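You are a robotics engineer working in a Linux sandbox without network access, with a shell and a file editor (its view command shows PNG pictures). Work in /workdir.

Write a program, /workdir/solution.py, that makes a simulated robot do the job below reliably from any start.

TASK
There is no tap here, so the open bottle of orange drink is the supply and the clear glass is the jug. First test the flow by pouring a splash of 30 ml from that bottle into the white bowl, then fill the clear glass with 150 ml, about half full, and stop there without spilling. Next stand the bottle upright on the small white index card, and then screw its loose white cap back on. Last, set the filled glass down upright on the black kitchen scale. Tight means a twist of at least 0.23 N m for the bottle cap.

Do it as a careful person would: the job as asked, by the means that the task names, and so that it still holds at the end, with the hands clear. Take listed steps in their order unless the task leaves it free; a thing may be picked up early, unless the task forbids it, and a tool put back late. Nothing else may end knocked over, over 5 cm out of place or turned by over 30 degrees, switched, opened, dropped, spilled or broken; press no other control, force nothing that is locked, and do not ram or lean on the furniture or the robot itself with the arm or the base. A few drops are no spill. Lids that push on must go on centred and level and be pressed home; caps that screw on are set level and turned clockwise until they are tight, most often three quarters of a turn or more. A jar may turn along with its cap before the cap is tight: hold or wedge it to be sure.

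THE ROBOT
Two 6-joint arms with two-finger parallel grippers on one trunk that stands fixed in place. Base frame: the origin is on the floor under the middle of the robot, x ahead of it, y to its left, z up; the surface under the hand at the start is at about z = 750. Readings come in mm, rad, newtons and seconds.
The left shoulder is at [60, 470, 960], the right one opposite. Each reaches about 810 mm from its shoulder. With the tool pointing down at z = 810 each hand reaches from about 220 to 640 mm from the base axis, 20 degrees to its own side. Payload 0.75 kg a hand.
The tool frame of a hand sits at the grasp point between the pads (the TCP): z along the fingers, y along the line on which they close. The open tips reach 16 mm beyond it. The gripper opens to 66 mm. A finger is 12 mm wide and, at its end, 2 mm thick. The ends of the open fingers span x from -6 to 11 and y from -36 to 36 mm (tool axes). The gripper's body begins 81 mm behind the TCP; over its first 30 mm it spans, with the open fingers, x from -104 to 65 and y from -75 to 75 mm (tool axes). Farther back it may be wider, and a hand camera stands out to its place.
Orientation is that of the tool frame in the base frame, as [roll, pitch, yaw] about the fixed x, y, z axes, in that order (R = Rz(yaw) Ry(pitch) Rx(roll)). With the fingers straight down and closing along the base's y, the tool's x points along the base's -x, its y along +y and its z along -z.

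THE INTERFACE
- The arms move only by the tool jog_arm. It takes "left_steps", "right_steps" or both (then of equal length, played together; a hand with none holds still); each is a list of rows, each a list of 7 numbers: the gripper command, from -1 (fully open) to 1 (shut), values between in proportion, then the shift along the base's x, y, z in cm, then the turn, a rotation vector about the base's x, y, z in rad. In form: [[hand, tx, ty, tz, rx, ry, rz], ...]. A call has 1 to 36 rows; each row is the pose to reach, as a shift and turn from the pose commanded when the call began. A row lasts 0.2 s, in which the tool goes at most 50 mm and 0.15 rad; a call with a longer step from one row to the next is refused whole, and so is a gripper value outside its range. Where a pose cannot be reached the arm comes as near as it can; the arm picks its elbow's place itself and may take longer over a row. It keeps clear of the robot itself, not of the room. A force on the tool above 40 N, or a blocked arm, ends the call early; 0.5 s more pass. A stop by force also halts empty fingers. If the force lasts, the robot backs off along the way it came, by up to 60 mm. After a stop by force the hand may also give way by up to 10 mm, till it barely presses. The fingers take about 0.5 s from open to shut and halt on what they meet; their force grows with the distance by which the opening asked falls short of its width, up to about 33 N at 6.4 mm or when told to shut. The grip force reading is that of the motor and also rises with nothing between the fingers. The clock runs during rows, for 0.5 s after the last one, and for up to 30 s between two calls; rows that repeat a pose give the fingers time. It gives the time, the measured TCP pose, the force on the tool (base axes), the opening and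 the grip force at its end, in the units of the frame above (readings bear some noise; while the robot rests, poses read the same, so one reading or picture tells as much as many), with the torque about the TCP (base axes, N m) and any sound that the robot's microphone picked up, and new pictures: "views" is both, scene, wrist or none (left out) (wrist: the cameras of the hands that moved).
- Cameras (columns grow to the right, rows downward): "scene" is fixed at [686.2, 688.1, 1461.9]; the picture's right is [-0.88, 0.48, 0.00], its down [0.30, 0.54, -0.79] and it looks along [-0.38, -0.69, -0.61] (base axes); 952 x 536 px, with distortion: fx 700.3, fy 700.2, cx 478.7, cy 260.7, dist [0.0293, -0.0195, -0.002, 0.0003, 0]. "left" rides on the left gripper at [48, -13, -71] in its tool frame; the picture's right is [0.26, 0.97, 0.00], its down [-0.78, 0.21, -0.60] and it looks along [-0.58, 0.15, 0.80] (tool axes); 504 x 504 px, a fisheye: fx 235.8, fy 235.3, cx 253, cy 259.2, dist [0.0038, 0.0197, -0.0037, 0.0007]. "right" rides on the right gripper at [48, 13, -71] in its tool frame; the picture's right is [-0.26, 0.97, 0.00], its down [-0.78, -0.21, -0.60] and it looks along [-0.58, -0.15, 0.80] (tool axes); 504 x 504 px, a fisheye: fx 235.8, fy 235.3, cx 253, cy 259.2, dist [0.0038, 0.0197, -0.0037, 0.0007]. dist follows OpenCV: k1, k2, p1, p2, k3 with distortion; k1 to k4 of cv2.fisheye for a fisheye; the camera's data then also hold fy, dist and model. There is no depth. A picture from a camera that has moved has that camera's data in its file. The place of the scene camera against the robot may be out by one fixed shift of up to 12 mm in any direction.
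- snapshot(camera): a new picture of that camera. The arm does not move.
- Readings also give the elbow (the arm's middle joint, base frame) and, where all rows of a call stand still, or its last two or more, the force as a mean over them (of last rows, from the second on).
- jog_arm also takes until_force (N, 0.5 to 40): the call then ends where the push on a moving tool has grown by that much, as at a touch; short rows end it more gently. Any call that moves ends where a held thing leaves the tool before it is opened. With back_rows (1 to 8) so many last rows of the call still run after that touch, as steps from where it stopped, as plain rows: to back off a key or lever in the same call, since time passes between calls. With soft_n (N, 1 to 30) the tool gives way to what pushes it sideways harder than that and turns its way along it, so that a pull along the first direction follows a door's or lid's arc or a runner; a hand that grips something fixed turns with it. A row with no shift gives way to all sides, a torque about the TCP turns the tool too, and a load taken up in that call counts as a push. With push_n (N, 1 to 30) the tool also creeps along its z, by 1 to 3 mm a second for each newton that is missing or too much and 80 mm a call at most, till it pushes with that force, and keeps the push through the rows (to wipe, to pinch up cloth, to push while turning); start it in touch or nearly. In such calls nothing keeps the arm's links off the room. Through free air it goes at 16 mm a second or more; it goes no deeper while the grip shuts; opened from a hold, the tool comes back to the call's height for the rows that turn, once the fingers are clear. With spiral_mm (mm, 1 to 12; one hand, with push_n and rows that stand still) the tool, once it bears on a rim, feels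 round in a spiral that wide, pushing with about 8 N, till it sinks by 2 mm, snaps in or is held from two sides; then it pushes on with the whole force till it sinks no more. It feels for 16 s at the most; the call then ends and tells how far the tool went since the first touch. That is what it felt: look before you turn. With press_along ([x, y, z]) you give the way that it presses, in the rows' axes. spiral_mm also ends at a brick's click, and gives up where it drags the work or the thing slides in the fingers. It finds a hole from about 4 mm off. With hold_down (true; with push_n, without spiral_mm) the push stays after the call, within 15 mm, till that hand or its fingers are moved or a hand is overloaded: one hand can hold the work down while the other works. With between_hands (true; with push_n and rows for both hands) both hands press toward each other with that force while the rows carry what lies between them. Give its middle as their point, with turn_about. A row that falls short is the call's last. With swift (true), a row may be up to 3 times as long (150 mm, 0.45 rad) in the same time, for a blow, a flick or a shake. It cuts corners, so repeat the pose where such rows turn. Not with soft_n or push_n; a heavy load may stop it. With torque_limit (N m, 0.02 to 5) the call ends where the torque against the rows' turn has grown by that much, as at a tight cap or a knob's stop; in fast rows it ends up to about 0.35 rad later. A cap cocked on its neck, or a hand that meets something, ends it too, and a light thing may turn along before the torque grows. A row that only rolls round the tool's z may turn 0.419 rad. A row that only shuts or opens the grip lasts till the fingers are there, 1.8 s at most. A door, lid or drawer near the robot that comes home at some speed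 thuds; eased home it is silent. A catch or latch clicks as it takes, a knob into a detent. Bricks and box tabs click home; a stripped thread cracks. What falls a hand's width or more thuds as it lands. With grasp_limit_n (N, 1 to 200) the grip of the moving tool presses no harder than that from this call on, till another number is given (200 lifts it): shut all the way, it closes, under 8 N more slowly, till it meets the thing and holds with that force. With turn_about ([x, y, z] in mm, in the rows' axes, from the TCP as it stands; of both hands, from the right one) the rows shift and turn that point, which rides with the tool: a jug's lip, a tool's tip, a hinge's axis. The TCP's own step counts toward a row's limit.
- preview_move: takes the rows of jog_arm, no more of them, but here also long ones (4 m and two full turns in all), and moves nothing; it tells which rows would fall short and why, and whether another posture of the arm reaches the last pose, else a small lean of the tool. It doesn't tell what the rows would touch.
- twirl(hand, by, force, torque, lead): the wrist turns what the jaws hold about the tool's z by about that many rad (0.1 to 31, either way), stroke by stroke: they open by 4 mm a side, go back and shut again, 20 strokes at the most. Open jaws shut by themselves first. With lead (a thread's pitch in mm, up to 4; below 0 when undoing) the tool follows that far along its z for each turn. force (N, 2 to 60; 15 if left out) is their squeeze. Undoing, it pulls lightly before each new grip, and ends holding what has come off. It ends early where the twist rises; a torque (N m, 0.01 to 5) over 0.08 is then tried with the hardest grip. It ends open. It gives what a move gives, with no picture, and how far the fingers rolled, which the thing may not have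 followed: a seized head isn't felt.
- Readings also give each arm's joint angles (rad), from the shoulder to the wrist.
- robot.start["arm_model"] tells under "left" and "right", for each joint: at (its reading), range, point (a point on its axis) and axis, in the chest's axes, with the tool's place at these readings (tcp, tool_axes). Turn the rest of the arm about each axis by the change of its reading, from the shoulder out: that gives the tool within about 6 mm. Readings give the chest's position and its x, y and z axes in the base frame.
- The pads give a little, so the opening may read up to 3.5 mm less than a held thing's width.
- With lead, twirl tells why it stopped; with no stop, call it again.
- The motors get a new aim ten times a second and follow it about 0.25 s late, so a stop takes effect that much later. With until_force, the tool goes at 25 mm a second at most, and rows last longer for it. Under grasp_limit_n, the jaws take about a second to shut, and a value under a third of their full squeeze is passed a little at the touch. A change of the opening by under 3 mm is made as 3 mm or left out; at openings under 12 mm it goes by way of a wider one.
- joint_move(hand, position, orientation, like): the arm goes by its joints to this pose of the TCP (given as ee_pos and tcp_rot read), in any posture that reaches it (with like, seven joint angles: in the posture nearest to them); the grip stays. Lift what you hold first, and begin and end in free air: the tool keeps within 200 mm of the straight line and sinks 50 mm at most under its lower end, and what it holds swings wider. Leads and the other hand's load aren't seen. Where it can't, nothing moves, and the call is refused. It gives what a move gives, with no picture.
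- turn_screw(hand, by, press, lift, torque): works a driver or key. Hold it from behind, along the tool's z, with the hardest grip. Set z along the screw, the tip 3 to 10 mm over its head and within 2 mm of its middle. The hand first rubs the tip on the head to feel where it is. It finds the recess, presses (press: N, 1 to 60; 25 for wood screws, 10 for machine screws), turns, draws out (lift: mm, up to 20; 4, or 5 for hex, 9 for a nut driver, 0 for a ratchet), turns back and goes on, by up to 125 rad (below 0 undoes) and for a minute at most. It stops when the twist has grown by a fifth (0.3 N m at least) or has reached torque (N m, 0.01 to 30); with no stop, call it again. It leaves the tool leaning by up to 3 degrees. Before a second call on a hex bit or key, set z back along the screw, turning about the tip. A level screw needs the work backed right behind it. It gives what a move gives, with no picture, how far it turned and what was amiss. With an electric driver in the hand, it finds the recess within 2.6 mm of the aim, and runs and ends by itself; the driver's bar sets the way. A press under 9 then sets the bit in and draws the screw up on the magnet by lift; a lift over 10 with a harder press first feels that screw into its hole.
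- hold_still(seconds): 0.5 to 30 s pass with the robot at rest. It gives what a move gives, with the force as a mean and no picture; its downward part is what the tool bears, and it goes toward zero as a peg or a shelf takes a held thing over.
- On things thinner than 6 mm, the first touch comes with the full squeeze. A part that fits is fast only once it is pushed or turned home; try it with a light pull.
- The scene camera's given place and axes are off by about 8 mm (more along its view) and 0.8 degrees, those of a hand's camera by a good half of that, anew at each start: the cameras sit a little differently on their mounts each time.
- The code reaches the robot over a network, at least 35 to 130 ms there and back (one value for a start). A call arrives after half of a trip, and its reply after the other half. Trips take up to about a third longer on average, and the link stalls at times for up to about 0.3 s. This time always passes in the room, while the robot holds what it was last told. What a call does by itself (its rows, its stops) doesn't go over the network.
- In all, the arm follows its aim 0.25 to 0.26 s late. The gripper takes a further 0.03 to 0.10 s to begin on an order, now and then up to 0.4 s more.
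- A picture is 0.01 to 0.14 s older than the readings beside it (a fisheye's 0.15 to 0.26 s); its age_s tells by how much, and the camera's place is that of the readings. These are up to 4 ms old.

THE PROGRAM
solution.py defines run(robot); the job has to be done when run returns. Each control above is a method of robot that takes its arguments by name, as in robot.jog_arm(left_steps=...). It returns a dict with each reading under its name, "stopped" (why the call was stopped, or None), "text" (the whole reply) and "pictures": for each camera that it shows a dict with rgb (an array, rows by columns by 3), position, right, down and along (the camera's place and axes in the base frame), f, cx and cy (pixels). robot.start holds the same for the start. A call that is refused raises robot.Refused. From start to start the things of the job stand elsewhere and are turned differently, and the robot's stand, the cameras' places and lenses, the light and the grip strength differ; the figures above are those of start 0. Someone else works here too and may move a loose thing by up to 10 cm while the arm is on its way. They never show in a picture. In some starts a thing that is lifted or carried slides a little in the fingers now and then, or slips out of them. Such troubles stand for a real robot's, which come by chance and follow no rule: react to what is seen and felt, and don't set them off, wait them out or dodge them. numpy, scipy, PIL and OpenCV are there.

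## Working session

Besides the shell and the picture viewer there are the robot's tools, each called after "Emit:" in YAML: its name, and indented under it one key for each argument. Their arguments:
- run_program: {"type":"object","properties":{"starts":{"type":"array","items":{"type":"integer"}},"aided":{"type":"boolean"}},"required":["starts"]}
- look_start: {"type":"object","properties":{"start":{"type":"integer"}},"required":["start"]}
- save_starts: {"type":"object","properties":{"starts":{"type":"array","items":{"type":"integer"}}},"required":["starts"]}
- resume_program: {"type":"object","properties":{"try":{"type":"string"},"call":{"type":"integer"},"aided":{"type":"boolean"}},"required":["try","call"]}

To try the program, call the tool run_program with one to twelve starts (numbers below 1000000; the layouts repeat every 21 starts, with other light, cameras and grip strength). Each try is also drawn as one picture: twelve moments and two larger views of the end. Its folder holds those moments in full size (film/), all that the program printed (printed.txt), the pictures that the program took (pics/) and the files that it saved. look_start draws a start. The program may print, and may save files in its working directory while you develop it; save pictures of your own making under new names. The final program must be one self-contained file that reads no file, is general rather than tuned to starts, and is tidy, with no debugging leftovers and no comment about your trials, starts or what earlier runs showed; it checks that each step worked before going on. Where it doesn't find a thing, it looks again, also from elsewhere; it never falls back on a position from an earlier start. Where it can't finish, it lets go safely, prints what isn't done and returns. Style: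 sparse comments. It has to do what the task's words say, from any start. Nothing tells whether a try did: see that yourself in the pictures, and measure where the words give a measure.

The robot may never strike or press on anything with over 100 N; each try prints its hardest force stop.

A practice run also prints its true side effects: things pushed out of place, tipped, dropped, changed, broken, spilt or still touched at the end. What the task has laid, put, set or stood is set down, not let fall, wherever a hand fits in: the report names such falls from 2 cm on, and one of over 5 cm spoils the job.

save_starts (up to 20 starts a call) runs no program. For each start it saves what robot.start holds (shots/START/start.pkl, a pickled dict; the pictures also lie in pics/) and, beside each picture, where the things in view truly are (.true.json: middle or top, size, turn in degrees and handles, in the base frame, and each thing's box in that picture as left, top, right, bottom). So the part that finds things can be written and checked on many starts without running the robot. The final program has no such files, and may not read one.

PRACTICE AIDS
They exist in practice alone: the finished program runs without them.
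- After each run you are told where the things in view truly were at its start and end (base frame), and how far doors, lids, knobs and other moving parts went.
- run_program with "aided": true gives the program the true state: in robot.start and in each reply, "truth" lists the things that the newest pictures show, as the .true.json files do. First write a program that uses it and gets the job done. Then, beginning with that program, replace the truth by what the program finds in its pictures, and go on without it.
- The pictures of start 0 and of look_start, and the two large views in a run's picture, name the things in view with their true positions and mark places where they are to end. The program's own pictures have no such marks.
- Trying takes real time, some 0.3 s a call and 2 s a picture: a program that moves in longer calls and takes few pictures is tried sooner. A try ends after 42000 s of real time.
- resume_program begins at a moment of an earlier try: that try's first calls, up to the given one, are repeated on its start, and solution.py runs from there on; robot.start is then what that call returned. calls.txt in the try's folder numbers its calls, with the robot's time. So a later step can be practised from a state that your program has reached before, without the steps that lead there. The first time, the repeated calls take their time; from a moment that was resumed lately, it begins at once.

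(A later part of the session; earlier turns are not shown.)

```bash
cd /workdir; cat src/b_vision.py
```

```text
Edge = namedtuple('Edge', 'points tangents layer contrast width')
Shape = namedtuple('Shape', 'name outline size height yaws')
Seen = namedtuple('Seen', 'place up yaw score level')


def circle(radius, z, count, layer, contrast, width=0.0):
    """With a width, a line that is brighter than both sides; without, an area that is brighter than what is round it.

    A negative contrast means darker.
    """
    a = np.pi * (2 * np.arange(count) + 1) / count
    return Edge(np.c_[radius * np.cos(a), radius * np.sin(a), 0 * a + z], np.c_[-np.sin(a), np.cos(a), 0 * a], layer, contrast, width)


def strokes(ends, count, layer, contrast):
    """Straight edges, each given by its two ends, with the area on their left."""
    u = (np.arange(count)[:, None] + 0.5) / count
    ends = np.array(ends, float)
    points = [a + (b - a) * u for a, b in ends]
    tangents = [(b - a) / np.linalg.norm(b - a) + 0 * u for a, b in ends]
    return Edge(np.vstack(points), np.vstack(tangents), layer, contrast, 0.0)


def rectangle(x, y, corner, count, layer, contrast):
    a, b = x - corner, y - corner
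    ends = [[(x, -b, 0), (x, b, 0)], [(a, y, 0), (-a, y, 0)], [(-x, b, 0), (-x, -b, 0)], [(-a, -y, 0), (a, -y, 0)]]
    return strokes(ends, count, layer, contrast)


def flanks(radius, low, high, away, count, layer, contrast):
    """The two sides of an upright cylinder, seen from so far along -x."""
    x = -radius * min(radius / away, 0.9)
    y = np.sqrt(radius ** 2 - x ** 2)
    return strokes([[(x, -y, low), (x, -y, high)], [(x, y, high), (x, y, low)]], count, layer, contrast)


def bottle_outline(away):
    """The pale ring on the neck, the label's upper edge, its sides, its orange band and the drink near the foot."""
    return [circle(19.4, 0, 40, 'white', 0.08, 4.0), circle(35, -49.5, 28, 'any', 0.13), flanks(35, -78, -54, away, 4, 'any', 0.13),
            flanks(35, -99, -87, away, 4, 'drink', 0.12), flanks(35, -175, -150, away, 5, 'drink', 0.12)]


BOTTLE = Shape('bottle', bottle_outline, 18, 187, None)
BOTTLE_RINGS = (22, 0), (36, -44), (36, -187)
NECK = Shape('neck', lambda away: bottle_outline(away)[:1], 20, 187, [0])
CAP = Shape('cap', lambda away: [circle(20.0, 0, 36, 'white', 0.18)], 20, 15, [0])
BOWL = Shape('bowl', lambda away: [circle(74.5, 0, 48, 'white', 0.2)], 75, 68, [0])
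GLASS = Shape('glass', lambda away: [circle(37.5, 0, 56, 'bright', -0.08, 2.0)], 30, 92, [0])
CARD = Shape('card', lambda away: [rectangle(63.5, 38, 4, 10, 'white', 0.2)], 55, 2, np.arange(20) * np.pi / 20)
SCALE = Shape('scale', lambda away: [rectangle(85, 110, 22, 12, 'bright', -0.2)], 100, 18, np.arange(20) * np.pi / 20)


class View:
    """One picture of a hand's camera."""

    def __init__(self, picture, centre, axes, tcp=None, hidden=()):
        self.lens, self.centre, self.axes, self.tcp = picture, centre, axes, tcp
        self.rgb = cv2.GaussianBlur(picture['rgb'].astype(np.float32), (0, 0), 0.6)
        red, green, blue = cv2.split(self.rgb)
        self.layers = {'white': self.rgb.min(2) + 8, 'bright': self.rgb.max(2) + 8, 'pale': (blue + 8) / (red + 8),
                       'drink': 0.25 + np.clip((red - green) / (red + green + 16), 0.1, 0.6)}
        rows, columns = red.shape
        self.clear = np.zeros((rows, columns), np.uint8)
        cv2.circle(self.clear, (columns // 2, rows // 2), int(0.495 * columns), 1, -1)
        self.clear[[0, -1]] = self.clear[:, [0, -1]] = 0
        for corners in hidden:
            cv2.fillPoly(self.clear, [self.project(corners).round().astype(np.int32)], 0)
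        self.clear = cv2.erode(self.clear, np.ones((5, 5), np.uint8))

    def hide(self, place, up, *rings):
        """Leave out what lies behind a round thing, given by the radii and heights of its rings."""
        points = np.vstack([circle(radius, z, 24, None, 0).points for radius, z in rings]) @ tilt_to(up).T + place
        cv2.fillPoly(self.clear, [cv2.convexHull(self.project(points).round().astype(np.int32))], 0)
        return self

    def project(self, points):
        x, y, z = np.moveaxis((points - self.centre) @ self.axes, -1, 0)
        radius = np.hypot(x, y) + 1e-9
        angle = np.arctan2(radius, z)
        scale = angle * np.polyval([*self.lens['dist'][::-1], 1], np.minimum(angle, 1.4) ** 2) / radius
        return np.stack([self.lens['cx'] + self.lens['f'] * scale * x, self.lens['cy'] + self.lens['fy'] * scale * y], -1)

    def standing(self, place, up, points):
        """The pixels of points on a thing at this levelled place."""
        return self.project(self.tcp + (place + points - self.tcp) @ tilt_to(up).T)

    def sample(self, layer, pixels):
        flat = pixels.reshape(-1, 2)
        values = map_coordinates(layer, [flat[:, 1], flat[:, 0]], order=int(layer.dtype != np.uint8), mode='nearest')
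        return values.reshape(pixels.shape[:-1])

    def trace(self, points, tangents):
        """Pixels of an outline's points, and the directions to its area."""
        pixels = self.project(points)
        along = self.project(points + 0.5 * tangents) - pixels
        return pixels, along[..., ::-1] * [1, -1] / np.linalg.norm(along, axis=-1, keepdims=True)

    def gap(self, edge, distance):
        return 1.3 + 0.62 * edge.width * self.lens['f'] / distance

    def response(self, edge, gap, read):
        """1 where the picture shows this edge with its usual contrast; read(layer, k) reads k pixels inward."""
        def contrast(a, b):
            return (a - b) / (a + b) / edge.contrast

        if edge.layer == 'any':
            value = np.hypot(*(contrast(read(self.layers[name], gap), read(self.layers[name], -gap)) for name in ('bright', 'pale')))
            return np.minimum(value, value ** 0.3)
        layer = self.layers[edge.layer]
        inside, outside = read(layer, gap), read(layer, -gap)
        if not edge.width:
            return contrast(inside, outside)
        middle = sum(read(layer, k * (gap - 1.3)) for k in (-0.7, -0.25, 0.25, 0.7)) / 4
        sides = np.stack([contrast(middle, inside), contrast(middle, outside)])
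        return 0.75 * sides.min(0) + 0.25 * sides.max(0)

    def across(self, edge, pixels, inward, gap):
        return self.response(edge, gap, lambda layer, k: self.sample(layer, pixels + k * inward))

    def candidates(self, shape, near, radius, count):
        """The likeliest places and turns of a thing that stands on the table."""
        near = at(near, TABLE + shape.height)
        distance = np.linalg.norm(near - self.centre)
        step = max(0.13 * shape.size, 2.2 * distance / self.lens['f'])
        sight = (near - self.centre) / distance
        frame = tilt_to(sight)
        across, depths = np.arange(-radius - 25, radius + 25, step), np.arange(-radius - 25, radius + 25, 0.07 * distance)
        places = near + np.stack(np.meshgrid(across, across, depths), -1).reshape(-1, 3) @ frame.T
        slack = 20 + 0.06 * np.hypot(*(places - self.centre).T[:2])
        places = places[(np.hypot(*(places - near).T[:2]) < radius + 0.04 * distance) & (np.abs(places[:, 2] - near[2]) < slack)]
        places = places[np.linalg.norm(places - self.centre, axis=1) > 0.5 * distance]
        if not len(places):
            return []
        facing = np.arctan2(*(places - self.centre).T[1::-1])
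        edges = shape.outline(span(near, self.centre))[:2 if distance < 220 else None]
        maps = [self.edge_maps(edge, distance, int(round(0.6 * step * self.lens['f'] / distance))) for edge in edges]
        best, turns = np.zeros(len(places)), np.zeros(len(places))
        for yaw in [facing] if shape.yaws is None else [np.full(1, yaw) for yaw in shape.yaws]:
            spin, total, seen = Rotation.from_euler('z', yaw).as_matrix().transpose(0, 2, 1), 0.0, 0.0
            for edge, stack in zip(edges, maps):
                pixels, inward = self.trace(places[:, None] + edge.points[::2] @ spin, edge.tangents[::2] @ spin)
                u, v = np.moveaxis(np.clip(pixels.round().astype(int), 0, np.array(self.clear.shape[::-1]) - 1), -1, 0)
                sector = np.round(np.arctan2(inward[..., 1], inward[..., 0]) * len(stack) / (2 * np.pi)).astype(int)
                total = total + (stack[sector % len(stack), v, u] * self.clear[v, u]).sum(1)
                seen = seen + (0.4 + 0.6 * self.clear[v, u]).sum(1)
            turns = np.where(total / seen > best, yaw, turns)
            best = np.maximum(best, total / seen)
        found, pixels = [], self.project(places)
        for _ in range(count):
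            i = int(np.argmax(best))
            if best[i] > 0.2:
                found.append((places[i], turns[i]))
            best[np.linalg.norm(pixels - pixels[i], axis=1) < 0.22 * shape.size * self.lens['f'] / distance] = 0
        return found

    def edge_maps(self, edge, distance, slack):
        gap, maps = self.gap(edge, distance) + 0.4, []
        for angle in np.arange(16) * np.pi / 8:
            def read(layer, k):
                return cv2.warpAffine(layer, np.c_[np.eye(2), -k * heading(angle)[:2]], layer.shape[::-1],
                                      borderMode=cv2.BORDER_REPLICATE)

            maps.append(cv2.dilate(np.clip(self.response(edge, gap, read), 0, 1), np.ones((2 * slack + 1, 2 * slack + 1), np.uint8)))
        return np.array(maps)

    def settle(self, edges, posed, start, spread, ranges):
        """Fit the numbers that place some edges; posed(numbers, points) gives the points in the base frame."""
        numbers, spread = np.array(start, float), np.array(spread, float)
        points = np.vstack([edge.points for edge in edges])
        for reach in ranges:
            offsets = np.arange(-reach, reach + 0.01, 0.25)
            targets, normals, strength, visible = [], [], [], []
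            for edge in edges:
                here = posed(numbers, edge.points)
                pixels, inward = self.trace(here, posed(numbers, edge.points + edge.tangents) - here)
                gap = self.gap(edge, np.linalg.norm(here - self.centre, axis=1))[:, None, None]
                value = self.across(edge, pixels[:, None] + offsets[:, None] * inward[:, None], inward[:, None], gap)
                pick = np.argmax(value * (1 - 0.3 * (offsets / reach) ** 2), 1)
                targets.append(pixels + offsets[pick, None] * inward)
                normals.append(inward)
                strength.append(np.clip(value[np.arange(len(pick)), pick], 0, 1))
                visible.append(self.sample(self.clear, pixels))
            targets, normals, strength, visible = map(np.concatenate, (targets, normals, strength, visible))

            def misses(trial):
                return ((self.project(posed(trial, points)) - targets) * normals).sum(1)

            for _ in range(4):
                miss = misses(numbers)
                weight = strength * visible / 0.9 / np.sqrt(1 + (miss / (0.25 * reach + 0.3)) ** 2)
                slopes = np.array([(misses(numbers + 1e-4 * row) - miss) * 1e4 for row in np.diag(spread)]).T
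                matrix = np.vstack([slopes * weight[:, None], np.eye(len(spread))])
                numbers -= spread * np.linalg.lstsq(matrix, np.r_[miss * weight, numbers / spread], rcond=None)[0]
        support = strength * visible * (np.abs(misses(numbers)) < 0.8 * ranges[-1])
        return numbers, float(support.sum() / (0.25 + 0.75 * visible).sum())

    def refine(self, shape, place, yaw):
        """Fit a standing thing, allowing for the camera being tilted against its readings."""
        def posed(numbers, points):
            spot = at(place[:2] + numbers[:2], TABLE + shape.height + numbers[2])
            turn = np.arctan2(*(spot - self.centre)[1::-1]) if shape.yaws is None else yaw + numbers[5]
            return self.centre + (points @ rot_z(turn).T + spot - self.centre) @ rot([*numbers[3:5], 0]).T

        size = shape.size * self.lens['f'] / np.linalg.norm(place - self.centre)
        ranges = [round(max(k * size, least)) for k, least in ((0.16, 4), (0.1, 3), (0.05, 2), (0.03, 2))]
        start = [0, 0, place[2] - TABLE - shape.height, 0, 0, 0]
        free = shape.yaws is not None and len(shape.yaws) > 1
        edges = shape.outline(span(place, self.centre))
        numbers, score = self.settle(edges, posed, start, [300, 300, 8, 0.045, 0.045, 1 if free else 1e-3], ranges)
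        found, tilt = posed(numbers, np.zeros((1, 3)))[0], rot([*numbers[3:5], 0])
        distance = np.linalg.norm(found - self.centre)
        odd = (numbers[2] / (18 + 0.04 * distance)) ** 4 + (np.hypot(*numbers[3:5]) / 0.2) ** 4
        odd += (np.linalg.norm(found - place) / (0.4 * distance)) ** 4
        if shape is CAP:
            top = self.sample(self.layers['white'], self.project(posed(numbers, np.vstack([k * edges[0].points for k in (0.2, 0.45, 0.7)]))))
            odd += (top.std() / top.mean() / 0.2) ** 4
        return Seen(found, tilt[:, 2], yaw + numbers[5], score / (1 + odd), self.tcp + tilt.T @ (found - self.tcp))

    def find(self, shape, near, radius):
        fits = [self.refine(shape, *candidate) for candidate in self.candidates(shape, near, radius, 6)]
        return self.polish(shape, max(fits, key=lambda fit: fit.score), near, radius + 40) if fits else None

    def polish(self, shape, best, near, radius):
        for shift in np.vstack([np.eye(3), -np.eye(3)]) * 0.25 * shape.size:
            fit = self.refine(shape, best.place + shift, best.yaw)
            if fit.score > best.score + 0.02 and span(fit.place, near) < radius:
                best = fit
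        return best

    def held(self, shape, place, up, lean, rise=8.0):
        """Fit a thing near the hand that is about at this place, give or take rise, and leans from up by about lean."""
        ahead = place - self.centre - up * ((place - self.centre) @ up)
        away = np.linalg.norm(ahead)
        frame = np.stack([ahead / away, np.cross(up, ahead / away), up], 1)

        def posed(numbers, points):
            return place + numbers[:3] + points @ (frame @ rot([*numbers[3:], 0])).T

        fits = [self.settle(shape.outline(away), posed, [*shift, 0, 0], [8, 8, rise, lean, lean], [9, 6, 4, 3, 2])
                for shift in np.vstack([np.zeros(3), 5 * frame.T, -5 * frame.T, -10 * up, -15 * up])]
        numbers, score = max(fits, key=lambda fit: fit[1])
        return Seen(place + numbers[:3], frame @ rot([*numbers[3:], 0])[:, 2], 0.0, score, place + numbers[:3])


class Eye:
    """A hand's camera. It finds its true place on the hand from the outline of the fingers."""

    def __init__(self, arm):
        self.arm = arm
        picture = arm.bot.state['pictures'][arm.name]
        self.place = arm.R.T @ (np.array(picture['position']) - arm.p)
        self.axes = arm.R.T @ np.array([picture['right'], picture['down'], picture['along']], float).T
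        self.given = self.place, self.axes
        self.backlit = [picture['rgb']]

    def finger(self, side, top, inner):
        """The corners of a fingertip, and points so far back along its two outer edges."""
        y = self.arm.opening / 2
        upper, lower = np.array([11, side * (y + 1.25), 16]), np.array([1, side * y, 16])
        return (upper + np.outer(top, [0.193, 0.457 * side, -1]), lower + np.outer(inner, [-0.364, 0.1 * side, -1]))

    def calibrate(self, picture):
        self.backlit.append(picture['rgb'])
        view, ends = View({**picture, 'rgb': np.max(self.backlit, 0)}, *self.given), []
        for side in (-1, 1):
            top, inner = self.finger(side, [2, 24], [36, 2, 0])
            ends += [pair[::-side] for pair in (inner[:2], inner[2] + [[2, 0, 0], [8, 0, 0]], top)]
        edge = strokes(ends, 10, 'bright', -0.25)
        grid = np.arange(-15, 15.1, 1.5)
        shifts = np.stack(np.meshgrid(grid, grid, grid[::2]), -1).reshape(-1, 3)
        pixels, inward = view.trace(edge.points[::2] - shifts[:, None], edge.tangents[::2])
        shift = shifts[np.argmax(np.clip(view.across(edge, pixels, inward, 2.5), 0, 2).mean(1))]
        numbers, score = view.settle([edge], lambda k, points: view.centre + (points - k[:3] - view.centre) @ rot(k[3:]),
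                                     [*shift, 0, 0, 0], [6, 6, 6, 0.005, 0.005, 0.005], [5, 3, 2])
        if score > 0.7:
            self.place, self.axes = view.centre + numbers[:3], rot(numbers[3:]) @ view.axes
        return score

    def view(self, picture):
        arm = self.arm
        if len(self.backlit) < 4 and arm.opening > 64:
            self.calibrate(picture)
        p, R, hidden = arm.p, arm.R, []
        for side in (-1, 1):
            top, inner = self.finger(side, np.linspace(80, 0, 9), np.linspace(0, 95, 9))
            hidden.append(p + np.vstack([top, inner, [-10, 150 * side, -80]]) @ R.T)
        return View(picture, p + R @ self.place, R @ self.axes, p, hidden)

    def look(self):
        return self.view(self.arm.bot.call('snapshot', camera=self.arm.name)['pictures'][self.arm.name])


class Hold:
    """How a round thing sits in a hand: the middle of its top ring and its axis, in the tool's frame."""

    def __init__(self, eye, shape, place, up):
        arm = self.arm = eye.arm
        self.eye, self.shape, self.origin = eye, shape, (arm.p, arm.R)
        self.point, self.axis = arm.R.T @ (place - arm.p), arm.R.T @ up
        self.seen = self.inspect()
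        self.first, self.up = self.point, arm.R @ self.axis

    @property
    def place(self):
        return self.arm.p + self.arm.R @ self.point

    @property
    def slide(self):
        return float((self.first - self.point) @ self.axis)

    def inspect(self, view=None):
        arm = self.arm
        seen = (view or self.eye.look()).held(self.shape, self.place, arm.R @ self.axis, 0.08 if self.shape is BOTTLE else 0.03)
        if seen.score > 0.42:
            axis = arm.R.T @ seen.up
            axis[1] *= self.shape is GLASS or self.shape is BOTTLE and abs(axis[1]) > 0.07
            self.point, self.axis = arm.R.T @ (seen.place - arm.p), axis / np.linalg.norm(axis)
        return seen.score > 0.42

    def view(self, *rings):
        """A new picture without the held thing, whose shape is given as for View.hide."""
        return self.eye.look().hide(self.place, self.arm.R @ self.axis, *rings)

    def upright(self, R, up=None):
        """The orientation near this one in which the thing is as upright as it stood, or along up."""
        up = rot_z(rotvec(R @ self.origin[1].T)[2]) @ self.up if up is None else up
        return Rotation.align_vectors([up], [R @ self.axis])[0].as_matrix() @ R
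```

```bash
cd /workdir; cat src/c_pour.py
```

```text
class Spout:
    """The mouth of the bottle in the left hand, over a vessel.

    The bottle tilts to the hand's right and a little ahead, so that the fingers slope down and drip into the vessel.
    """

    SKEW, READY, LAST = 0.35, 1.15, 1.75
    OVER, ASIDE = np.array([7.0, 12.0, 0.0]), np.array([-45.0, 60.0, 10.0])
    LAG, GLANCE = 0.9, 0.17

    def __init__(self, hold, shape, place):
        self.hold, self.arm, self.shape = hold, hold.arm, shape
        self.place, self.up = place, UP
        for turn in np.arange(0.4, 1.3, 0.1):
            self.yaw = self.arm.bearing(place) + turn + self.SKEW
            if self.arm.reach(*self.pose(self.READY, self.ASIDE)) > 250:
                break

    @property
    def tilt(self):
        return float(np.arccos(self.arm.R @ self.hold.axis @ self.up))

    def pose(self, tilt, offset=OVER):
        """The mouth is offset (ahead, left, up) from over the vessel, high enough for the bottle's foot to clear everything."""
        hold, level = self.hold, tool(self.yaw - self.SKEW, 0.06, np.pi)
        R = tilt_to(self.up) @ rot(heading(self.yaw) * tilt) @ tilt_to(level @ hold.axis).T @ level
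        rise = max(95 + 204 * np.cos(tilt) + 35.5 * np.sin(tilt), 150)
        mouth = self.place + rot_z(self.yaw) @ offset + (rise - self.shape.height) * UP
        return mouth - R @ (hold.point + 17 * hold.axis), R

    def checked(self, stopped):
        if stopped:
            raise Trouble(f'the left arm was stopped: {stopped}')

    def sweep(self, tilt, offset=OVER, step=0.06):
        start = self.tilt
        path = [start + (tilt - start) * u for u in ease(int(abs(tilt - start) / step) + 1)]
        self.checked(self.arm.follow([self.arm.inverse(*self.pose(angle, offset)) for angle in path]))

    def roll(self, *angles):
        """Tilt by the last joint alone, a row for each angle."""
        self.checked(self.arm.send([self.arm.aim + [0, 0, 0, 0, 0, self.arm.side * angle] for angle in angles]))

    def locate(self, radius):
        seen = self.hold.view(*BOTTLE_RINGS).find(self.shape, self.place, radius)
        if not seen or seen.score < 0.52:
            return False
        self.place, self.up = seen.level, seen.up
        return True

    def arrive(self):
        """Come to the side of the vessel, from which it can be seen. If it is not there, look from all round."""
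        if self.tilt < 0.5:
            self.arm.line(*self.pose(0, self.ASIDE), step=22, turn=0.06, within=8)
            self.sweep(self.READY, self.ASIDE)
        for shift in ((0, 0, 0), (0, 70, 30), (70, 0, 30), (0, -70, 30), (-60, 0, 30)):
            p, R = self.pose(self.READY, self.ASIDE + shift)
            if 235 < self.arm.reach(p, R) < Arm.EASY_REACH:
                self.arm.line(p, R, step=16, within=8)
                if self.locate(130):
                    return
        raise Trouble(f'the {self.shape.name} was not found')

    def aim(self):
        """Bring the mouth over the vessel; gives whether the vessel is still there."""
        for _ in range(4):
            self.arm.line(*self.pose(self.READY), step=14, turn=0.03, within=3)
            if not self.locate(25):
                return False
            if span(self.pose(self.READY)[0], self.arm.p) < 4:
                break
        return True

    def pour(self, gauge):
        """Pour until the gauge shows its target; gives whether it does."""
        self.sweep(gauge.START, step=0.035)
        amount = gauge()
        for attempt in range(4):
            if amount > gauge.TARGET - gauge.SLACK or self.tilt > self.LAST - 0.15:
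                break
            if attempt:
                self.roll(0.05, 0.085, 0.1)
            self.run_to(gauge)
            self.roll(-0.06, -0.095, -0.11, -0.11, -0.11, -0.11)
            amount = (gauge() + gauge()) / 2
        return amount > gauge.TARGET - gauge.SLACK

    def run_to(self, gauge):
        """Tilt on while the flow is too weak, and end when what is under way will make up the target."""
        history, clock, glances = [], self.arm.bot.state['t'], 0
        for _ in range(400):
            clock, glances = clock + self.GLANCE, glances + 1
            history.append((clock, gauge()))
            recent = np.array([entry for entry in history if entry[0] > clock - gauge.MEMORY])
            if len(recent) < 2:
                continue
            flow, amount = np.polyfit(recent[:, 0] - clock, recent[:, 1], 1)
            missing = gauge.TARGET - amount
            if missing < np.clip(flow, 0, 20) * self.LAG or self.tilt > self.LAST:
                return
            if glances >= 2 and flow < np.clip(missing / 4, 2.5, gauge.FLOW):
                self.roll(gauge.STEP if missing > 60 else 0.011)
                clock, glances = self.arm.bot.state['t'], 0

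    def leave(self):
        """Turn the bottle upright again, even if it slides meanwhile."""
        if self.arm.opening > 25 and self.tilt > 0.3:
            width, self.arm.held_width = self.arm.held_width, 25.0
            self.sweep(0)
            self.arm.held_width = width


class BowlGauge:
    """The deeper the pool in the white bowl, the less blue comes back from its floor. Gives ml."""

    TARGET, SLACK, FLOW = 30, 8, 2.5
    START, STEP, MEMORY = 1.345, 0.011, 1.25
    FLOOR = np.vstack([circle(radius, -60, 3 * radius, None, 0).points for radius in range(3, 32, 2)])
    WALL = np.vstack([circle(radius, z, 120, None, 0).points for radius, z in ((68, -12), (65, -21), (62, -29))])

    def __init__(self):
        self.spout, self.dry = None, None

    def colours(self, view, points):
        pixels = view.standing(self.spout.place, self.spout.up, points)
        pixels = pixels[view.sample(view.clear, pixels) > 0]
        red, blue = (view.sample(view.rgb[..., channel], pixels) + 2 for channel in (0, 2))
        if len(red) < 40:
            raise Trouble('the inside of the bowl cannot be seen')
        return red, np.log(red / blue)

    def __call__(self):
        view = self.spout.hold.view(*BOTTLE_RINGS)
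        (wall_red, wall), (floor_red, floor) = self.colours(view, self.WALL), self.colours(view, self.FLOOR)
        lit = 0.45 * min(np.percentile(wall_red, 80), floor_red.max())
        tint = floor[floor_red > lit].mean() - np.median(wall[wall_red > lit])
        self.dry = tint if self.dry is None else min(self.dry, tint)
        return 52 * (tint - self.dry) + 52 * (tint - self.dry) ** 2


class GlassGauge:
    """The right camera looks at the glass from the side. The drink's width gives the scale, the rim the zero. Gives ml."""

    TARGET, SLACK, FLOW = 150, 12, 20
    START, STEP, MEMORY = 1.385, 0.023, 2.4
    DEPTHS, ACROSS = np.arange(18, 76, 0.5), np.arange(-60, 60, 0.5)
    WALL = np.array([[-36 * heading(angle) - UP * depth for angle in np.linspace(-0.8, 0.8, 17)] for depth in DEPTHS])
    LEAST = 40

    def __init__(self, eye, place, up):
        view = eye.look()
        place = view.tcp + tilt_to(up) @ (place - view.tcp)
        rim = view.held(GLASS, place, up, 0.01)
        self.eye, self.rim, self.widths = eye, rim.place if rim.score > 0.3 else place, []
        self.frame = tilt_to(up) @ rot_z(np.arctan2(*(self.rim - view.centre)[1::-1]))

    def redness(self, view, points):
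        pixels = view.project(self.rim + points @ self.frame.T)
        red, green = (view.sample(view.rgb[..., channel], pixels) + 4 for channel in (0, 1))
        return np.median((red - green) / (red + green), 1)

    def __call__(self):
        view = self.eye.look()
        redness = self.redness(view, self.WALL)
        clear, full = np.median(redness[:30]), redness.max()
        if full - clear < 0.22:
            return self.LEAST
        depth = self.DEPTHS[np.argmax(redness > (clear + full) / 2)]
        if depth < 58:
            band = np.array([[(0, y, -depth - below) for below in range(3, 16)] for y in self.ACROSS])
            drink = np.cumsum(np.clip(self.redness(view, band) - clear, 0, 0.35) - 0.14)
            self.widths.append(np.clip(0.5 * (np.argmax(drink) - np.argmin(drink[:np.argmax(drink) + 1])), 60, 85))
        return max(150 + 4.07 * (41.3 - depth * 72 / np.median(self.widths[-15:] or 72)), self.LEAST)
```

```bash
cd /workdir; cat src/d_job.py
```

```text
class Job:
    # Hand, its place, its yaw and pitch, and the spot on the table that it then overlooks.
    VIEWS = [('left', (400, 280, 1090), (-1.2, 1.5), (430, 230)), ('right', (360, -160, 1090), (0.8, 1.2), (440, -80)),
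             ('left', (420, 170, 1090), (-1.2, 1.2), (430, 80)), ('right', (420, -240, 1090), (1.2, 1.3), (450, -170)),
             ('left', (310, 200, 1070), (-1.2, 1.35), (370, 110)), ('left', (480, 400, 1090), (-0.6, 1.5), (430, 380))]
    SURE = {'bottle': 0.8, 'bowl': 0.75, 'glass': 0.75, 'cap': 0.85, 'card': 0.8, 'scale': 0.7}
    BODIES = {'bottle': [(36, 150), (20, 204)], 'glass': [(40, 92)], 'bowl': [(75, 68)]}
    CARRY = TABLE + 310
    TWIST = 0.4

    def __init__(self, robot):
        self.bot = Bot(robot)
        self.left, self.right = self.bot.left, self.bot.right
        self.eyes = {arm: Eye(arm) for arm in (self.left, self.right)}
        self.place, self.yaw = {}, {}
        self.hold = None
        self.bottle_weight = 4.4
        self.to_fill, self.bowl_gauge = [BOWL, GLASS], BowlGauge()
        self.card_up = UP
        self.to_left = np.zeros(3)

    def note(self, shape, seen):
        self.place[shape.name], self.yaw[shape.name] = seen.level, seen.yaw

    def survey(self, shapes, arms):
        """Look over the table from one place after another, until these things are found."""
        best, used = {}, set()
        known = self.place.get(shapes[0].name)
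        for name, p, angles, spot in sorted(self.VIEWS, key=lambda view: 0 if known is None else span(view[3], known)):
            arm = getattr(self.bot, name)
            wanted = [shape for shape in shapes if best.get(shape.name, 0) < self.SURE[shape.name]]
            if wanted and arm in arms:
                arm.travel(arm.inverse(np.array(p, float), tool(*angles)))
                used.add(arm)
                view = self.eyes[arm].look()
                for shape in wanted:
                    seen = view.find(shape, spot, 260)
                    if seen and seen.score > best.get(shape.name, self.SURE[shape.name] - 0.15):
                        best[shape.name] = seen.score
                        self.note(shape, seen)
        for arm in used - {arms[0]}:
            arm.park()
        for shape in shapes:
            if shape.name not in best:
                raise Trouble(f'the {shape.name} was not found')

    def sight(self, arm, shape, radius, view=None):
        """Look for a thing near its last known place."""
        seen = (view or self.eyes[arm].look()).find(shape, self.place[shape.name], radius)
        if not seen or seen.score < self.SURE[shape.name] - 0.2:
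            return None
        self.note(shape, seen)
        return seen

    def approach(self, arm, shape, pose, stations):
        """Near a thing by way of stations (so far back, so far up), looking at each.

        pose(place) gives the hand's offset from the thing and its orientation. Gives the pose and the true vertical.
        """
        for _ in range(5):
            offset, R = pose(self.place[shape.name])
            up = UP
            for index, (back, rise) in enumerate(stations):
                expected = self.place[shape.name]
                p = expected + offset - R[:, 2] * back + UP * rise
                if index:
                    arm.line(p, tilt_to(up) @ R, within=2.5)
                else:
                    arm.travel(arm.inverse(p, R))
                    start = arm.p
                seen = self.sight(arm, shape, 30 if index else 130)
                if not seen or span(seen.level, expected) > (22 if index else 45):
                    break
                up = seen.up + up * (index > 0)
                up /= np.linalg.norm(up)
            else:
                return seen.level + offset, tilt_to(up) @ R, up
            arm.line(start)
            if not seen:
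                self.survey([shape], [arm])
        raise Trouble(f'the {shape.name} could not be approached')

    def room(self, arm, p, R, *others):
        """The gap between the hand and the nearest of these standing things."""
        return min(arm.room(p, R, self.place[name], radius, TABLE + top) for name in others for radius, top in self.BODIES[name])

    def gap(self, p, radius, *others):
        """The gap between a thing carried low and the nearest of these standing things, as far as it matters."""
        return min(30, *(span(p, self.place[name]) - radius - self.BODIES[name][0][0] for name in others))

    def side_on(self, arm, place, rise=1.5, depth=9.0, askew=0.5, pitch=0.06):
        """A level hand, camera on top, with the fingertips round the bottle's axis; best turned outward by askew."""
        def pose(turn):
            R = tool(arm.bearing(place) - arm.side * turn, pitch, np.pi)
            return UP * rise - depth * R[:, 2], R

        def merit(turn):
            offset, R = pose(turn)
            gap = min(self.room(arm, place + offset - back * R[:, 2], R, 'glass', 'bowl') for back in (0, 25, 50))
            return min(gap, 25) - 10 * abs(turn - askew) - max(arm.reach(place + offset, R) - Arm.EASY_REACH, 0)

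        return pose(max(np.arange(askew / 2, 1.2, 0.05), key=merit))

    def from_above(self, arm, p, others, steepest, reach, roll=0.0):
        """The steepest orientation that reaches this point, clear of the standing things."""
        def turned(angles):
            return tool(arm.bearing(p) - arm.side * angles[0], angles[1], roll)

        def merit(angles):
            R = turned(angles)
            if not (arm.can(p, R, reach) and arm.can(p - R[:, 2] * 110, R)):
                return -1e3
            gap = min(self.room(arm, p - R[:, 2] * back, R, *others) for back in (0, 55, 110))
            return min(gap, 30) + 12 * angles[1] - 5 * abs(angles[0])

        turns = np.arange(0.4 if roll else -1.5, 1.51, 0.15)
        angles = max(((turn, pitch) for turn in turns for pitch in np.arange(steepest, 0.5, -0.07)), key=merit)
        if merit(angles) == -1e3:
            raise Trouble(f'the {arm.name} hand cannot reach {np.round(p).tolist()}')
        return turned(angles)

    def carry(self, arm, take, use):
        """Take a thing and do something with it, gripping anew if it slides in the fingers or slips out."""
        for _ in range(7):
            try:
                try:
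                    take(arm)
                    return use()
                except Slid:
                    self.put_back()
            except Lost:
                if span(self.hold.place, self.hold.origin[0]) > 60:
                    self.place[self.hold.shape.name] = at(self.hold.place, TABLE + self.hold.shape.height)
                arm.release()
                arm.line(arm.p + UP * 50)
        raise Trouble('the thing would not stay in the fingers')

    def set_down(self, p):
        """Lower what is held until it stands, which should be with the hand at about this place, and let go."""
        arm = self.hold.arm
        arm.held_width -= 5
        arm.line(p + UP * 14, step=14, within=3)
        if not arm.lower(p[2] - 35):
            raise Trouble('nothing took the weight of the held thing')
        arm.release(arm.opening + 10)
        if self.hold.shape is GLASS:
            arm.set_opening(30)
            arm.line(arm.p + UP * 50, step=12)
        else:
            arm.set_opening(66)
            arm.line(arm.p - arm.R[:, 2] * 70 + UP * 45)

    def put_back(self):
        hold = self.hold
        p, R = hold.origin
        hold.arm.held_width -= 5
        hold.inspect()
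        hold.arm.line(at(p, max(hold.arm.p[2], p[2] + 35)), hold.upright(R), step=20, within=6)
        self.set_down(p + UP * hold.slide)

    def take_bottle(self, arm):
        """Take the bottle by its neck and lift it off the table."""
        for _ in range(4):
            p, R, up = self.approach(arm, BOTTLE, lambda place: self.side_on(arm, place), [(100, 80), (45, 5), (0, 0)])
            if np.linalg.norm(p - arm.p) > 1.5:
                arm.line(p, R, within=2)
            if 33 < arm.set_opening(0) < 43:
                hold = self.hold = Hold(self.eyes[arm], BOTTLE, self.place['bottle'], up)
                if hold.seen and hold.point[0] > -7 and 1 < hold.point[2] < 11:
                    arm.held_width, arm.load = 34.8, self.bottle_weight
                    arm.pick_up(42)
                    return self.check_bottle()
            arm.release()
            arm.line(arm.p - arm.R[:, 2] * 60)
        raise Trouble('the bottle could not be gripped')

    def check_bottle(self):
        if self.hold.inspect() and (self.hold.point[0] < -9.5 or self.hold.point[2] > 15):
            raise Slid('the bottle has slid')

    def hoist_bottle(self):
        self.hold.arm.hoist(self.CARRY, lambda p: self.gap(p, 36, 'glass', 'bowl'))
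        self.check_bottle()

    def watch_glass(self, spout):
        """Put the right camera beside the glass, as high as the drink is to rise and as near as it can come."""
        arm = self.right

        def pose(place):
            for away in range(90, 260, 10):
                for turn in (0.3, 0.45, 0.6):
                    yaw = arm.bearing(place) + turn
                    p, R = place - away * heading(yaw) - UP * 38, tool(yaw, 0.6)
                    if arm.can(p, R, 535) and arm.room_to(p, R, *spout.pose(1.5)) > 45:
                        return p, R
            raise Trouble('the glass cannot be watched')

        p, R = pose(spout.place)
        arm.travel(arm.inverse(p + UP * 175, R))
        for rise in (175, 135, 205):
            arm.line(p + UP * rise, R)
            seen = self.eyes[arm].look().find(GLASS, spout.place, 55)
            if seen and seen.score > 0.55:
                p, R = pose(seen.level)
                arm.line(p + UP * 50, tilt_to(seen.up) @ R, step=18)
                arm.line(p, tilt_to(seen.up) @ R, step=8, within=2.5)
                return GlassGauge(self.eyes[arm], seen.level, seen.up)
        raise Trouble('the right camera does not find the glass')

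    def pour_into(self, spout):
        for _ in range(3):
            spout.arrive()
            self.place[spout.shape.name], self.bowl_gauge.spout = spout.place, spout
            gauge = self.bowl_gauge if spout.shape is BOWL else self.watch_glass(spout)
            self.check_bottle()
            if spout.aim() and span(spout.place, self.place[spout.shape.name]) < 25:
                if not spout.pour(gauge):
                    raise Trouble(f'the {spout.shape.name} did not get its {gauge.TARGET} ml')
                self.left.load = self.bottle_weight = self.bottle_weight - 0.01 * gauge.TARGET
                return
            self.right.park()
        raise Trouble(f'the bottle could not be brought over the {spout.shape.name}')

    def pour_all(self):
        self.hoist_bottle()
        for shape in list(self.to_fill):
            spout = Spout(self.hold, shape, self.place[shape.name])
            try:
                self.pour_into(spout)
                self.to_fill.remove(shape)
            finally:
                spout.leave()
                self.right.park()
        self.put_back()
        if not self.sight(self.left, BOTTLE, 40):
            self.survey([BOTTLE], [self.left])

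    def pour(self):
        self.survey([BOTTLE, BOWL, GLASS], [self.left, self.right])
        self.carry(self.left, self.take_bottle, self.pour_all)
        self.left.park()

    def spot_on_card(self):
        """The card's middle, or so far along the card that the left hand can reach the bottle to hold it."""
        shifts = sorted(((along, across, 0) for along in range(-28, 29) for across in range(-4, 5)), key=np.linalg.norm)
        spots = self.place['card'] + shifts @ rot_z(self.yaw['card']).T
        return min(spots, key=lambda spot: max(span(spot + self.to_left, self.left.shoulder), 797))

    def stand_bottle(self):
        arm, seen_by_left = self.right, self.place['bottle']

        def over_card(card):
            offset, R = self.side_on(arm, at(card, TABLE + 187))
            return offset + UP * 187, R

        def take(arm):
            self.card_up = self.approach(arm, CARD, over_card, [(70, 50)])[2]
            self.take_bottle(arm)
            if span(seen_by_left, self.place['bottle']) < 40 and span(seen_by_left, self.place['card']) > 70:
                self.to_left = at(seen_by_left - self.place['bottle'], 0)

        for _ in range(3):
            self.carry(arm, take, self.onto_card)
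            view = self.eyes[arm].look()
            if self.sight(arm, BOTTLE, 40, view) and self.on_card(view.hide(self.place['bottle'], UP, *BOTTLE_RINGS)):
                return
        raise Trouble('the bottle does not stand on the card')

    def on_card(self, view):
        """Whether the bottle stands on the card. It hides much of it, so a poor fit counts only where the card is expected."""
        card = self.place['card']
        seen = view.polish(CARD, view.refine(CARD, card, self.yaw['card']), card, 30)
        if seen.score > 0.5:
            self.note(CARD, seen)
        else:
            self.sight(self.right, CARD, 130, view)
        along, across, _ = rot_z(-self.yaw['card']) @ (self.place['bottle'] - self.place['card'])
        return abs(along) < 40 and abs(across) < 17

    def onto_card(self):
        arm, hold, spot = self.right, self.hold, self.spot_on_card()
        way = [arm.p + (spot - arm.p) * u for u in np.linspace(0.3, 1, 8)]
        if arm.burden(arm.q) > 565 or min(self.gap(p, 36, 'glass') for p in way) < 12:
            self.hoist_bottle()
        R = self.side_on(arm, at(spot, TABLE + 187))[1]
        # The loaded hand droops, which swings the bottle's foot back.
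        ahead = 6 * R[:, 2]
        arm.line(at(spot + ahead - R @ hold.point, arm.p[2]), hold.upright(R, self.card_up), step=18)
        self.check_bottle()
        self.place['bottle'] = at(spot, spot[2] + 185)
        self.set_down(at(spot + ahead - R @ hold.point, hold.origin[0][2] + hold.slide))

    def cap_pitch(self):
        """The steepest pitch at which the right hand can turn the cap on the bottle."""
        arm, p = self.right, self.place['bottle'] + UP * 28
        for pitch in np.arange(np.pi / 2, 0.55, -0.05):
            R = tool(arm.bearing(p) + 0.75, pitch)
            if arm.can(p, R, 535) and arm.can(p - R[:, 2] * 50, R, 550):
                return pitch
        raise Trouble('the right hand cannot reach the top of the bottle')

    def cap_grip(self, R):
        """From the middle of the cap's top to the hand, with the fingertips 3 mm short of the cap's lower edge."""
        return at(-R @ [5, 0, 10], -12 - (R @ [11, 0, 16])[2])

    def take_cap(self, arm):
        def pose(place):
            R = self.from_above(arm, place, ['bottle', 'glass'], self.cap_pitch(), 535)
            return self.cap_grip(R), R

        for _ in range(4):
            p, R, up = self.approach(arm, CAP, pose, [(110, 0), (25, 10)])
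            arm.line(p + UP * 8, R, step=10, within=2)
            arm.line(p, R, step=4, within=2)
            if 36 < arm.set_opening(0) < 44:
                self.hold = Hold(self.eyes[arm], CAP, self.place['cap'], up)
                arm.held_width = arm.opening
                arm.line(arm.p + UP * 25, step=8)
                return arm.line(arm.p - arm.R[:, 2] * 60)
            arm.release()
            arm.line(arm.p - arm.R[:, 2] * 60)
        raise Trouble('the cap could not be gripped')

    def hold_bottle(self):
        """The left fingertips take the bottle's shoulder; the farther it stands, the lower, where it is wider.

        Gives the place of the ring by the left arm's readings.
        """
        arm, seen_by_right = self.left, self.place['bottle']

        def pose(place):
            far = span(place, arm.shoulder)
            lower = np.clip(1.7 * (far - 806), 0, 25)
            return self.side_on(arm, place, -19 - lower, max(10, far - 789), 0.2, 0.06 + lower / 200)

        self.place['bottle'] = seen_by_right + self.to_left
        back = max(60.0, span(self.place['bottle'], arm.shoulder) - 750)
        _, _, up = self.approach(arm, BOTTLE, pose, [(back + 50, 100), (back, 35)])
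        for _ in range(3):
            offset, R = pose(self.place['bottle'])
            p = self.place['bottle'] + offset
            if np.linalg.norm(p - arm.p) < 6:
                break
            (arm.stretch if arm.reach(p, R) > arm.EASY_REACH else arm.line)(p, tilt_to(up) @ R)
            self.sight(arm, BOTTLE, 20)
        self.clamp_pose, self.clamp_width = arm.q, arm.set_opening(0)
        if self.clamp_width < 38:
            arm.release()
        ring, self.place['bottle'] = self.place['bottle'], seen_by_right
        return ring

    def renew_clamp(self):
        """The bottle's sloping shoulder works the left fingers upward; take it lower again."""
        arm = self.left
        if self.clamp_width < 38 or arm.opening > self.clamp_width - 4:
            return
        arm.release()
        for _ in range(3):
            if np.linalg.norm(arm.p - arm.forward(self.clamp_pose)[0]) > 3:
                arm.swing(self.clamp_pose, 0.02, lean=1)
        if arm.set_opening(0) < 38:
            self.clamp_width = 0.0
            arm.release()

    def stroke_yaws(self, pitch, ring):
        """The yaws from and to which the right hand can turn the cap beside the left hand."""
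        arm, p = self.right, self.place['bottle'] + UP * 28
        for least in (8, 3, -2):
            runs = [[]]
            for yaw in arm.bearing(p) + np.arange(-0.8, 1.1, 0.1):
                R = tool(yaw, pitch)
                if arm.can(p, R) and arm.room_to(ring + UP * 24 + self.cap_grip(R), R, self.left.p, self.left.R) > least:
                    runs[-1].append(yaw)
                else:
                    runs.append([])
            yaws = max(runs, key=len)
            if len(yaws) > 5:
                return yaws[-1], max(yaws[0], yaws[-1] - 1.4)
        raise Trouble('there is no room to turn the cap')

    def over_neck(self, R):
        """Bring the cap to just above the neck. Gives the height of the ring."""
        arm, hold = self.right, self.hold
        ring = self.place['bottle']
        for _ in range(4):
            arm.line(ring + UP * 40 - R @ hold.point, R, step=8, within=1.5)
            view = self.eyes[arm].look()
            hold.inspect(view)
            up = arm.R @ hold.axis
            seen = view.hide(hold.place, up, (21, 0), (21, -15)).held(NECK, ring, up, 0.01)
            if seen.score > 0.4:
                ring = seen.place + (up - UP) * 40
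                if span(ring, hold.place) < 2:
                    break
        return ring[2]

    def off_neck(self):
        """The way from the cap to the neck, on whose lip it rests."""
        arm, hold = self.right, self.hold
        view, up = self.eyes[arm].look(), arm.R @ hold.axis
        hold.inspect(view)
        if self.cocked(view, hold.place, up):
            arm.line(arm.p + UP * 25, step=8, within=6)
            raise Slid('the cap has turned in the fingers')
        seen = view.hide(hold.place, up, (21, 0), (21, -15)).held(NECK, hold.place - 32.5 * up, up, 0.01, 0.3)
        return at(seen.place + 32.5 * up - hold.place, 0) * (seen.score > 0.35)

    def cocked(self, view, top, up):
        level = view.held(CAP, top, up, 0.02)
        free = view.held(CAP, level.place, up, 0.2)
        return free.score > level.score + 0.1 and free.up @ up < np.cos(0.17)

    def seat_cap(self, ring):
        """Set the cap onto the neck, where its top is 23 mm above the ring; on the lip it would be 32."""
        arm, hold = self.right, self.hold
        pitch = np.arcsin(-hold.origin[1][2, 2])
        first, last = self.stroke_yaws(pitch, ring)
        R = hold.upright(tool(last, pitch))
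        self.approach(arm, BOTTLE, lambda place: (-R @ [25, 0, 75], R), [(0, 0)])
        seated = self.over_neck(hold.upright(R)) + 25
        for _ in range(8):
            before = arm.p
            arm.lower(before[2] - 32, 3.0)
            if hold.place[2] < seated:
                return first - last
            seated = max(seated, hold.place[2] - 6)
            goal = at(before + self.off_neck(), arm.p[2] + 6)
            arm.line(at(arm.p, goal[2]), step=6, within=4)
            arm.line(goal, step=6, within=1.2)
        raise Trouble('the cap did not go onto the neck')

    def tighten_cap(self, stroke):
        """Turn the cap stroke by stroke. The hand's error differs between the two ends of a stroke, so both are measured."""
        arm, top, final = self.right, self.hold.place, self.right.R
        initial = rot_z(stroke) @ final
        turned = 0.0

        def sighted(R):
            arm.line(top + self.cap_grip(R) + UP * 18, R, within=3)
            seen = self.eyes[arm].look().held(CAP, top, R @ self.hold.axis, 0.02)
            return seen.place if seen.score > 0.5 else top

        for _ in range(int(10 / stroke) + 3):
            arm.release(58)
            arm.line(arm.p + UP * 18, step=10, within=6)
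            self.renew_clamp()
            if not turned:
                top = end = sighted(final)
            top = sighted(initial)
            if not turned:
                shift = end - top
            arm.line(top + self.cap_grip(initial), initial, step=6, within=2)
            if not 36 < arm.set_opening(0) < 44:
                continue
            # Toward the end the bottle is pressed onto the card as well, and more so if it has gone round.
            press, twist = (3.0, self.TWIST) if turned < 3.3 else (12.0, self.TWIST) if turned < 6 else (26.0, 0.7 * self.TWIST)
            start = arm.R
            path = arm.straight(top + at(shift, -0.5) + self.cap_grip(final), final, 25, 0.05, np.zeros(3))
            stopped = arm.follow(path[:1] * 2 + path, press=press, torque_limit=twist)
            gained = -rotvec(arm.R @ start.T)[2]
            turned += gained
            if stopped and 'torque' in stopped and gained < 0.3 and turned > 3:
                return turned
        raise Trouble('the cap did not get tight')

    def cap_bottle(self):
        def screw_on():
            self.right.park()
            self.tighten_cap(self.seat_cap(self.hold_bottle()))

        self.carry(self.right, self.take_cap, screw_on)
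        self.right.release()
        self.right.line(self.right.p + UP * 40, within=8)
        self.right.park()
        self.left.release()
        self.left.draw_in(min(520, self.left.reach(self.left.p, self.left.R) - 40))
        self.left.park()

    def on_rim(self, place):
        """A hand that pinches the glass's wall at one side."""
        R = self.from_above(self.left, place, ['bottle', 'bowl'], 1.4, 510, np.pi)
        side = np.sign((self.left.shoulder - place) @ R[:, 1])
        return R @ [-5, 38 * side, -6] + UP * 20 * R[2, 2], R

    def take_glass(self, arm):
        self.approach(arm, SCALE, lambda place: self.on_rim(place + UP * 92), [(90, 190)])
        arm.set_opening(30)
        for _ in range(4):
            p, R, up = self.approach(arm, GLASS, self.on_rim, [(90, 60), (0, 45)])
            arm.line(p + UP * 36, R, step=10, within=2.5)
            arm.line(p, R, step=8, within=2.5)
            if arm.set_opening(0) < 12:
                self.hold = Hold(self.eyes[arm], GLASS, self.place['glass'], up)
                arm.held_width, arm.load = 0.0, 4.2
                arm.pick_up(35)
                if self.hold.inspect() and self.hold.slide < 9:
                    return
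                self.put_back()
            else:
                arm.release(30)
                arm.line(arm.p + UP * 50, step=12)
        raise Trouble('the glass could not be gripped')

    def onto_scale(self):
        arm, hold = self.left, self.hold
        arm.hoist(hold.origin[0][2] + 60, lambda p: self.gap(p, 80, 'bowl', 'bottle'))
        for _ in range(3):
            scale, R = self.place['scale'], hold.origin[1]
            R = hold.upright(rot_z(arm.bearing(scale) - arm.bearing(hold.origin[0])) @ R)
            arm.line(at(scale - R @ hold.point, arm.p[2]), R, step=14, turn=0.05)
            hold.inspect()
            seen = hold.view((41, 0), (37, -92)).find(SCALE, scale, 110)
            if not seen or seen.score < self.SURE['scale'] or span(seen.level, scale) < 20:
                break
            self.note(SCALE, seen)
        self.place['glass'] = hold.place
        self.set_down(at(arm.p, hold.origin[0][2] + 18 + hold.slide))

    def weigh_glass(self):
        self.carry(self.left, self.take_glass, self.onto_scale)
        seen = self.sight(self.left, GLASS._replace(height=110), 40)
        if not seen or span(seen.level, self.place['scale']) > 45:
            raise Trouble('the glass does not stand on the scale')
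```

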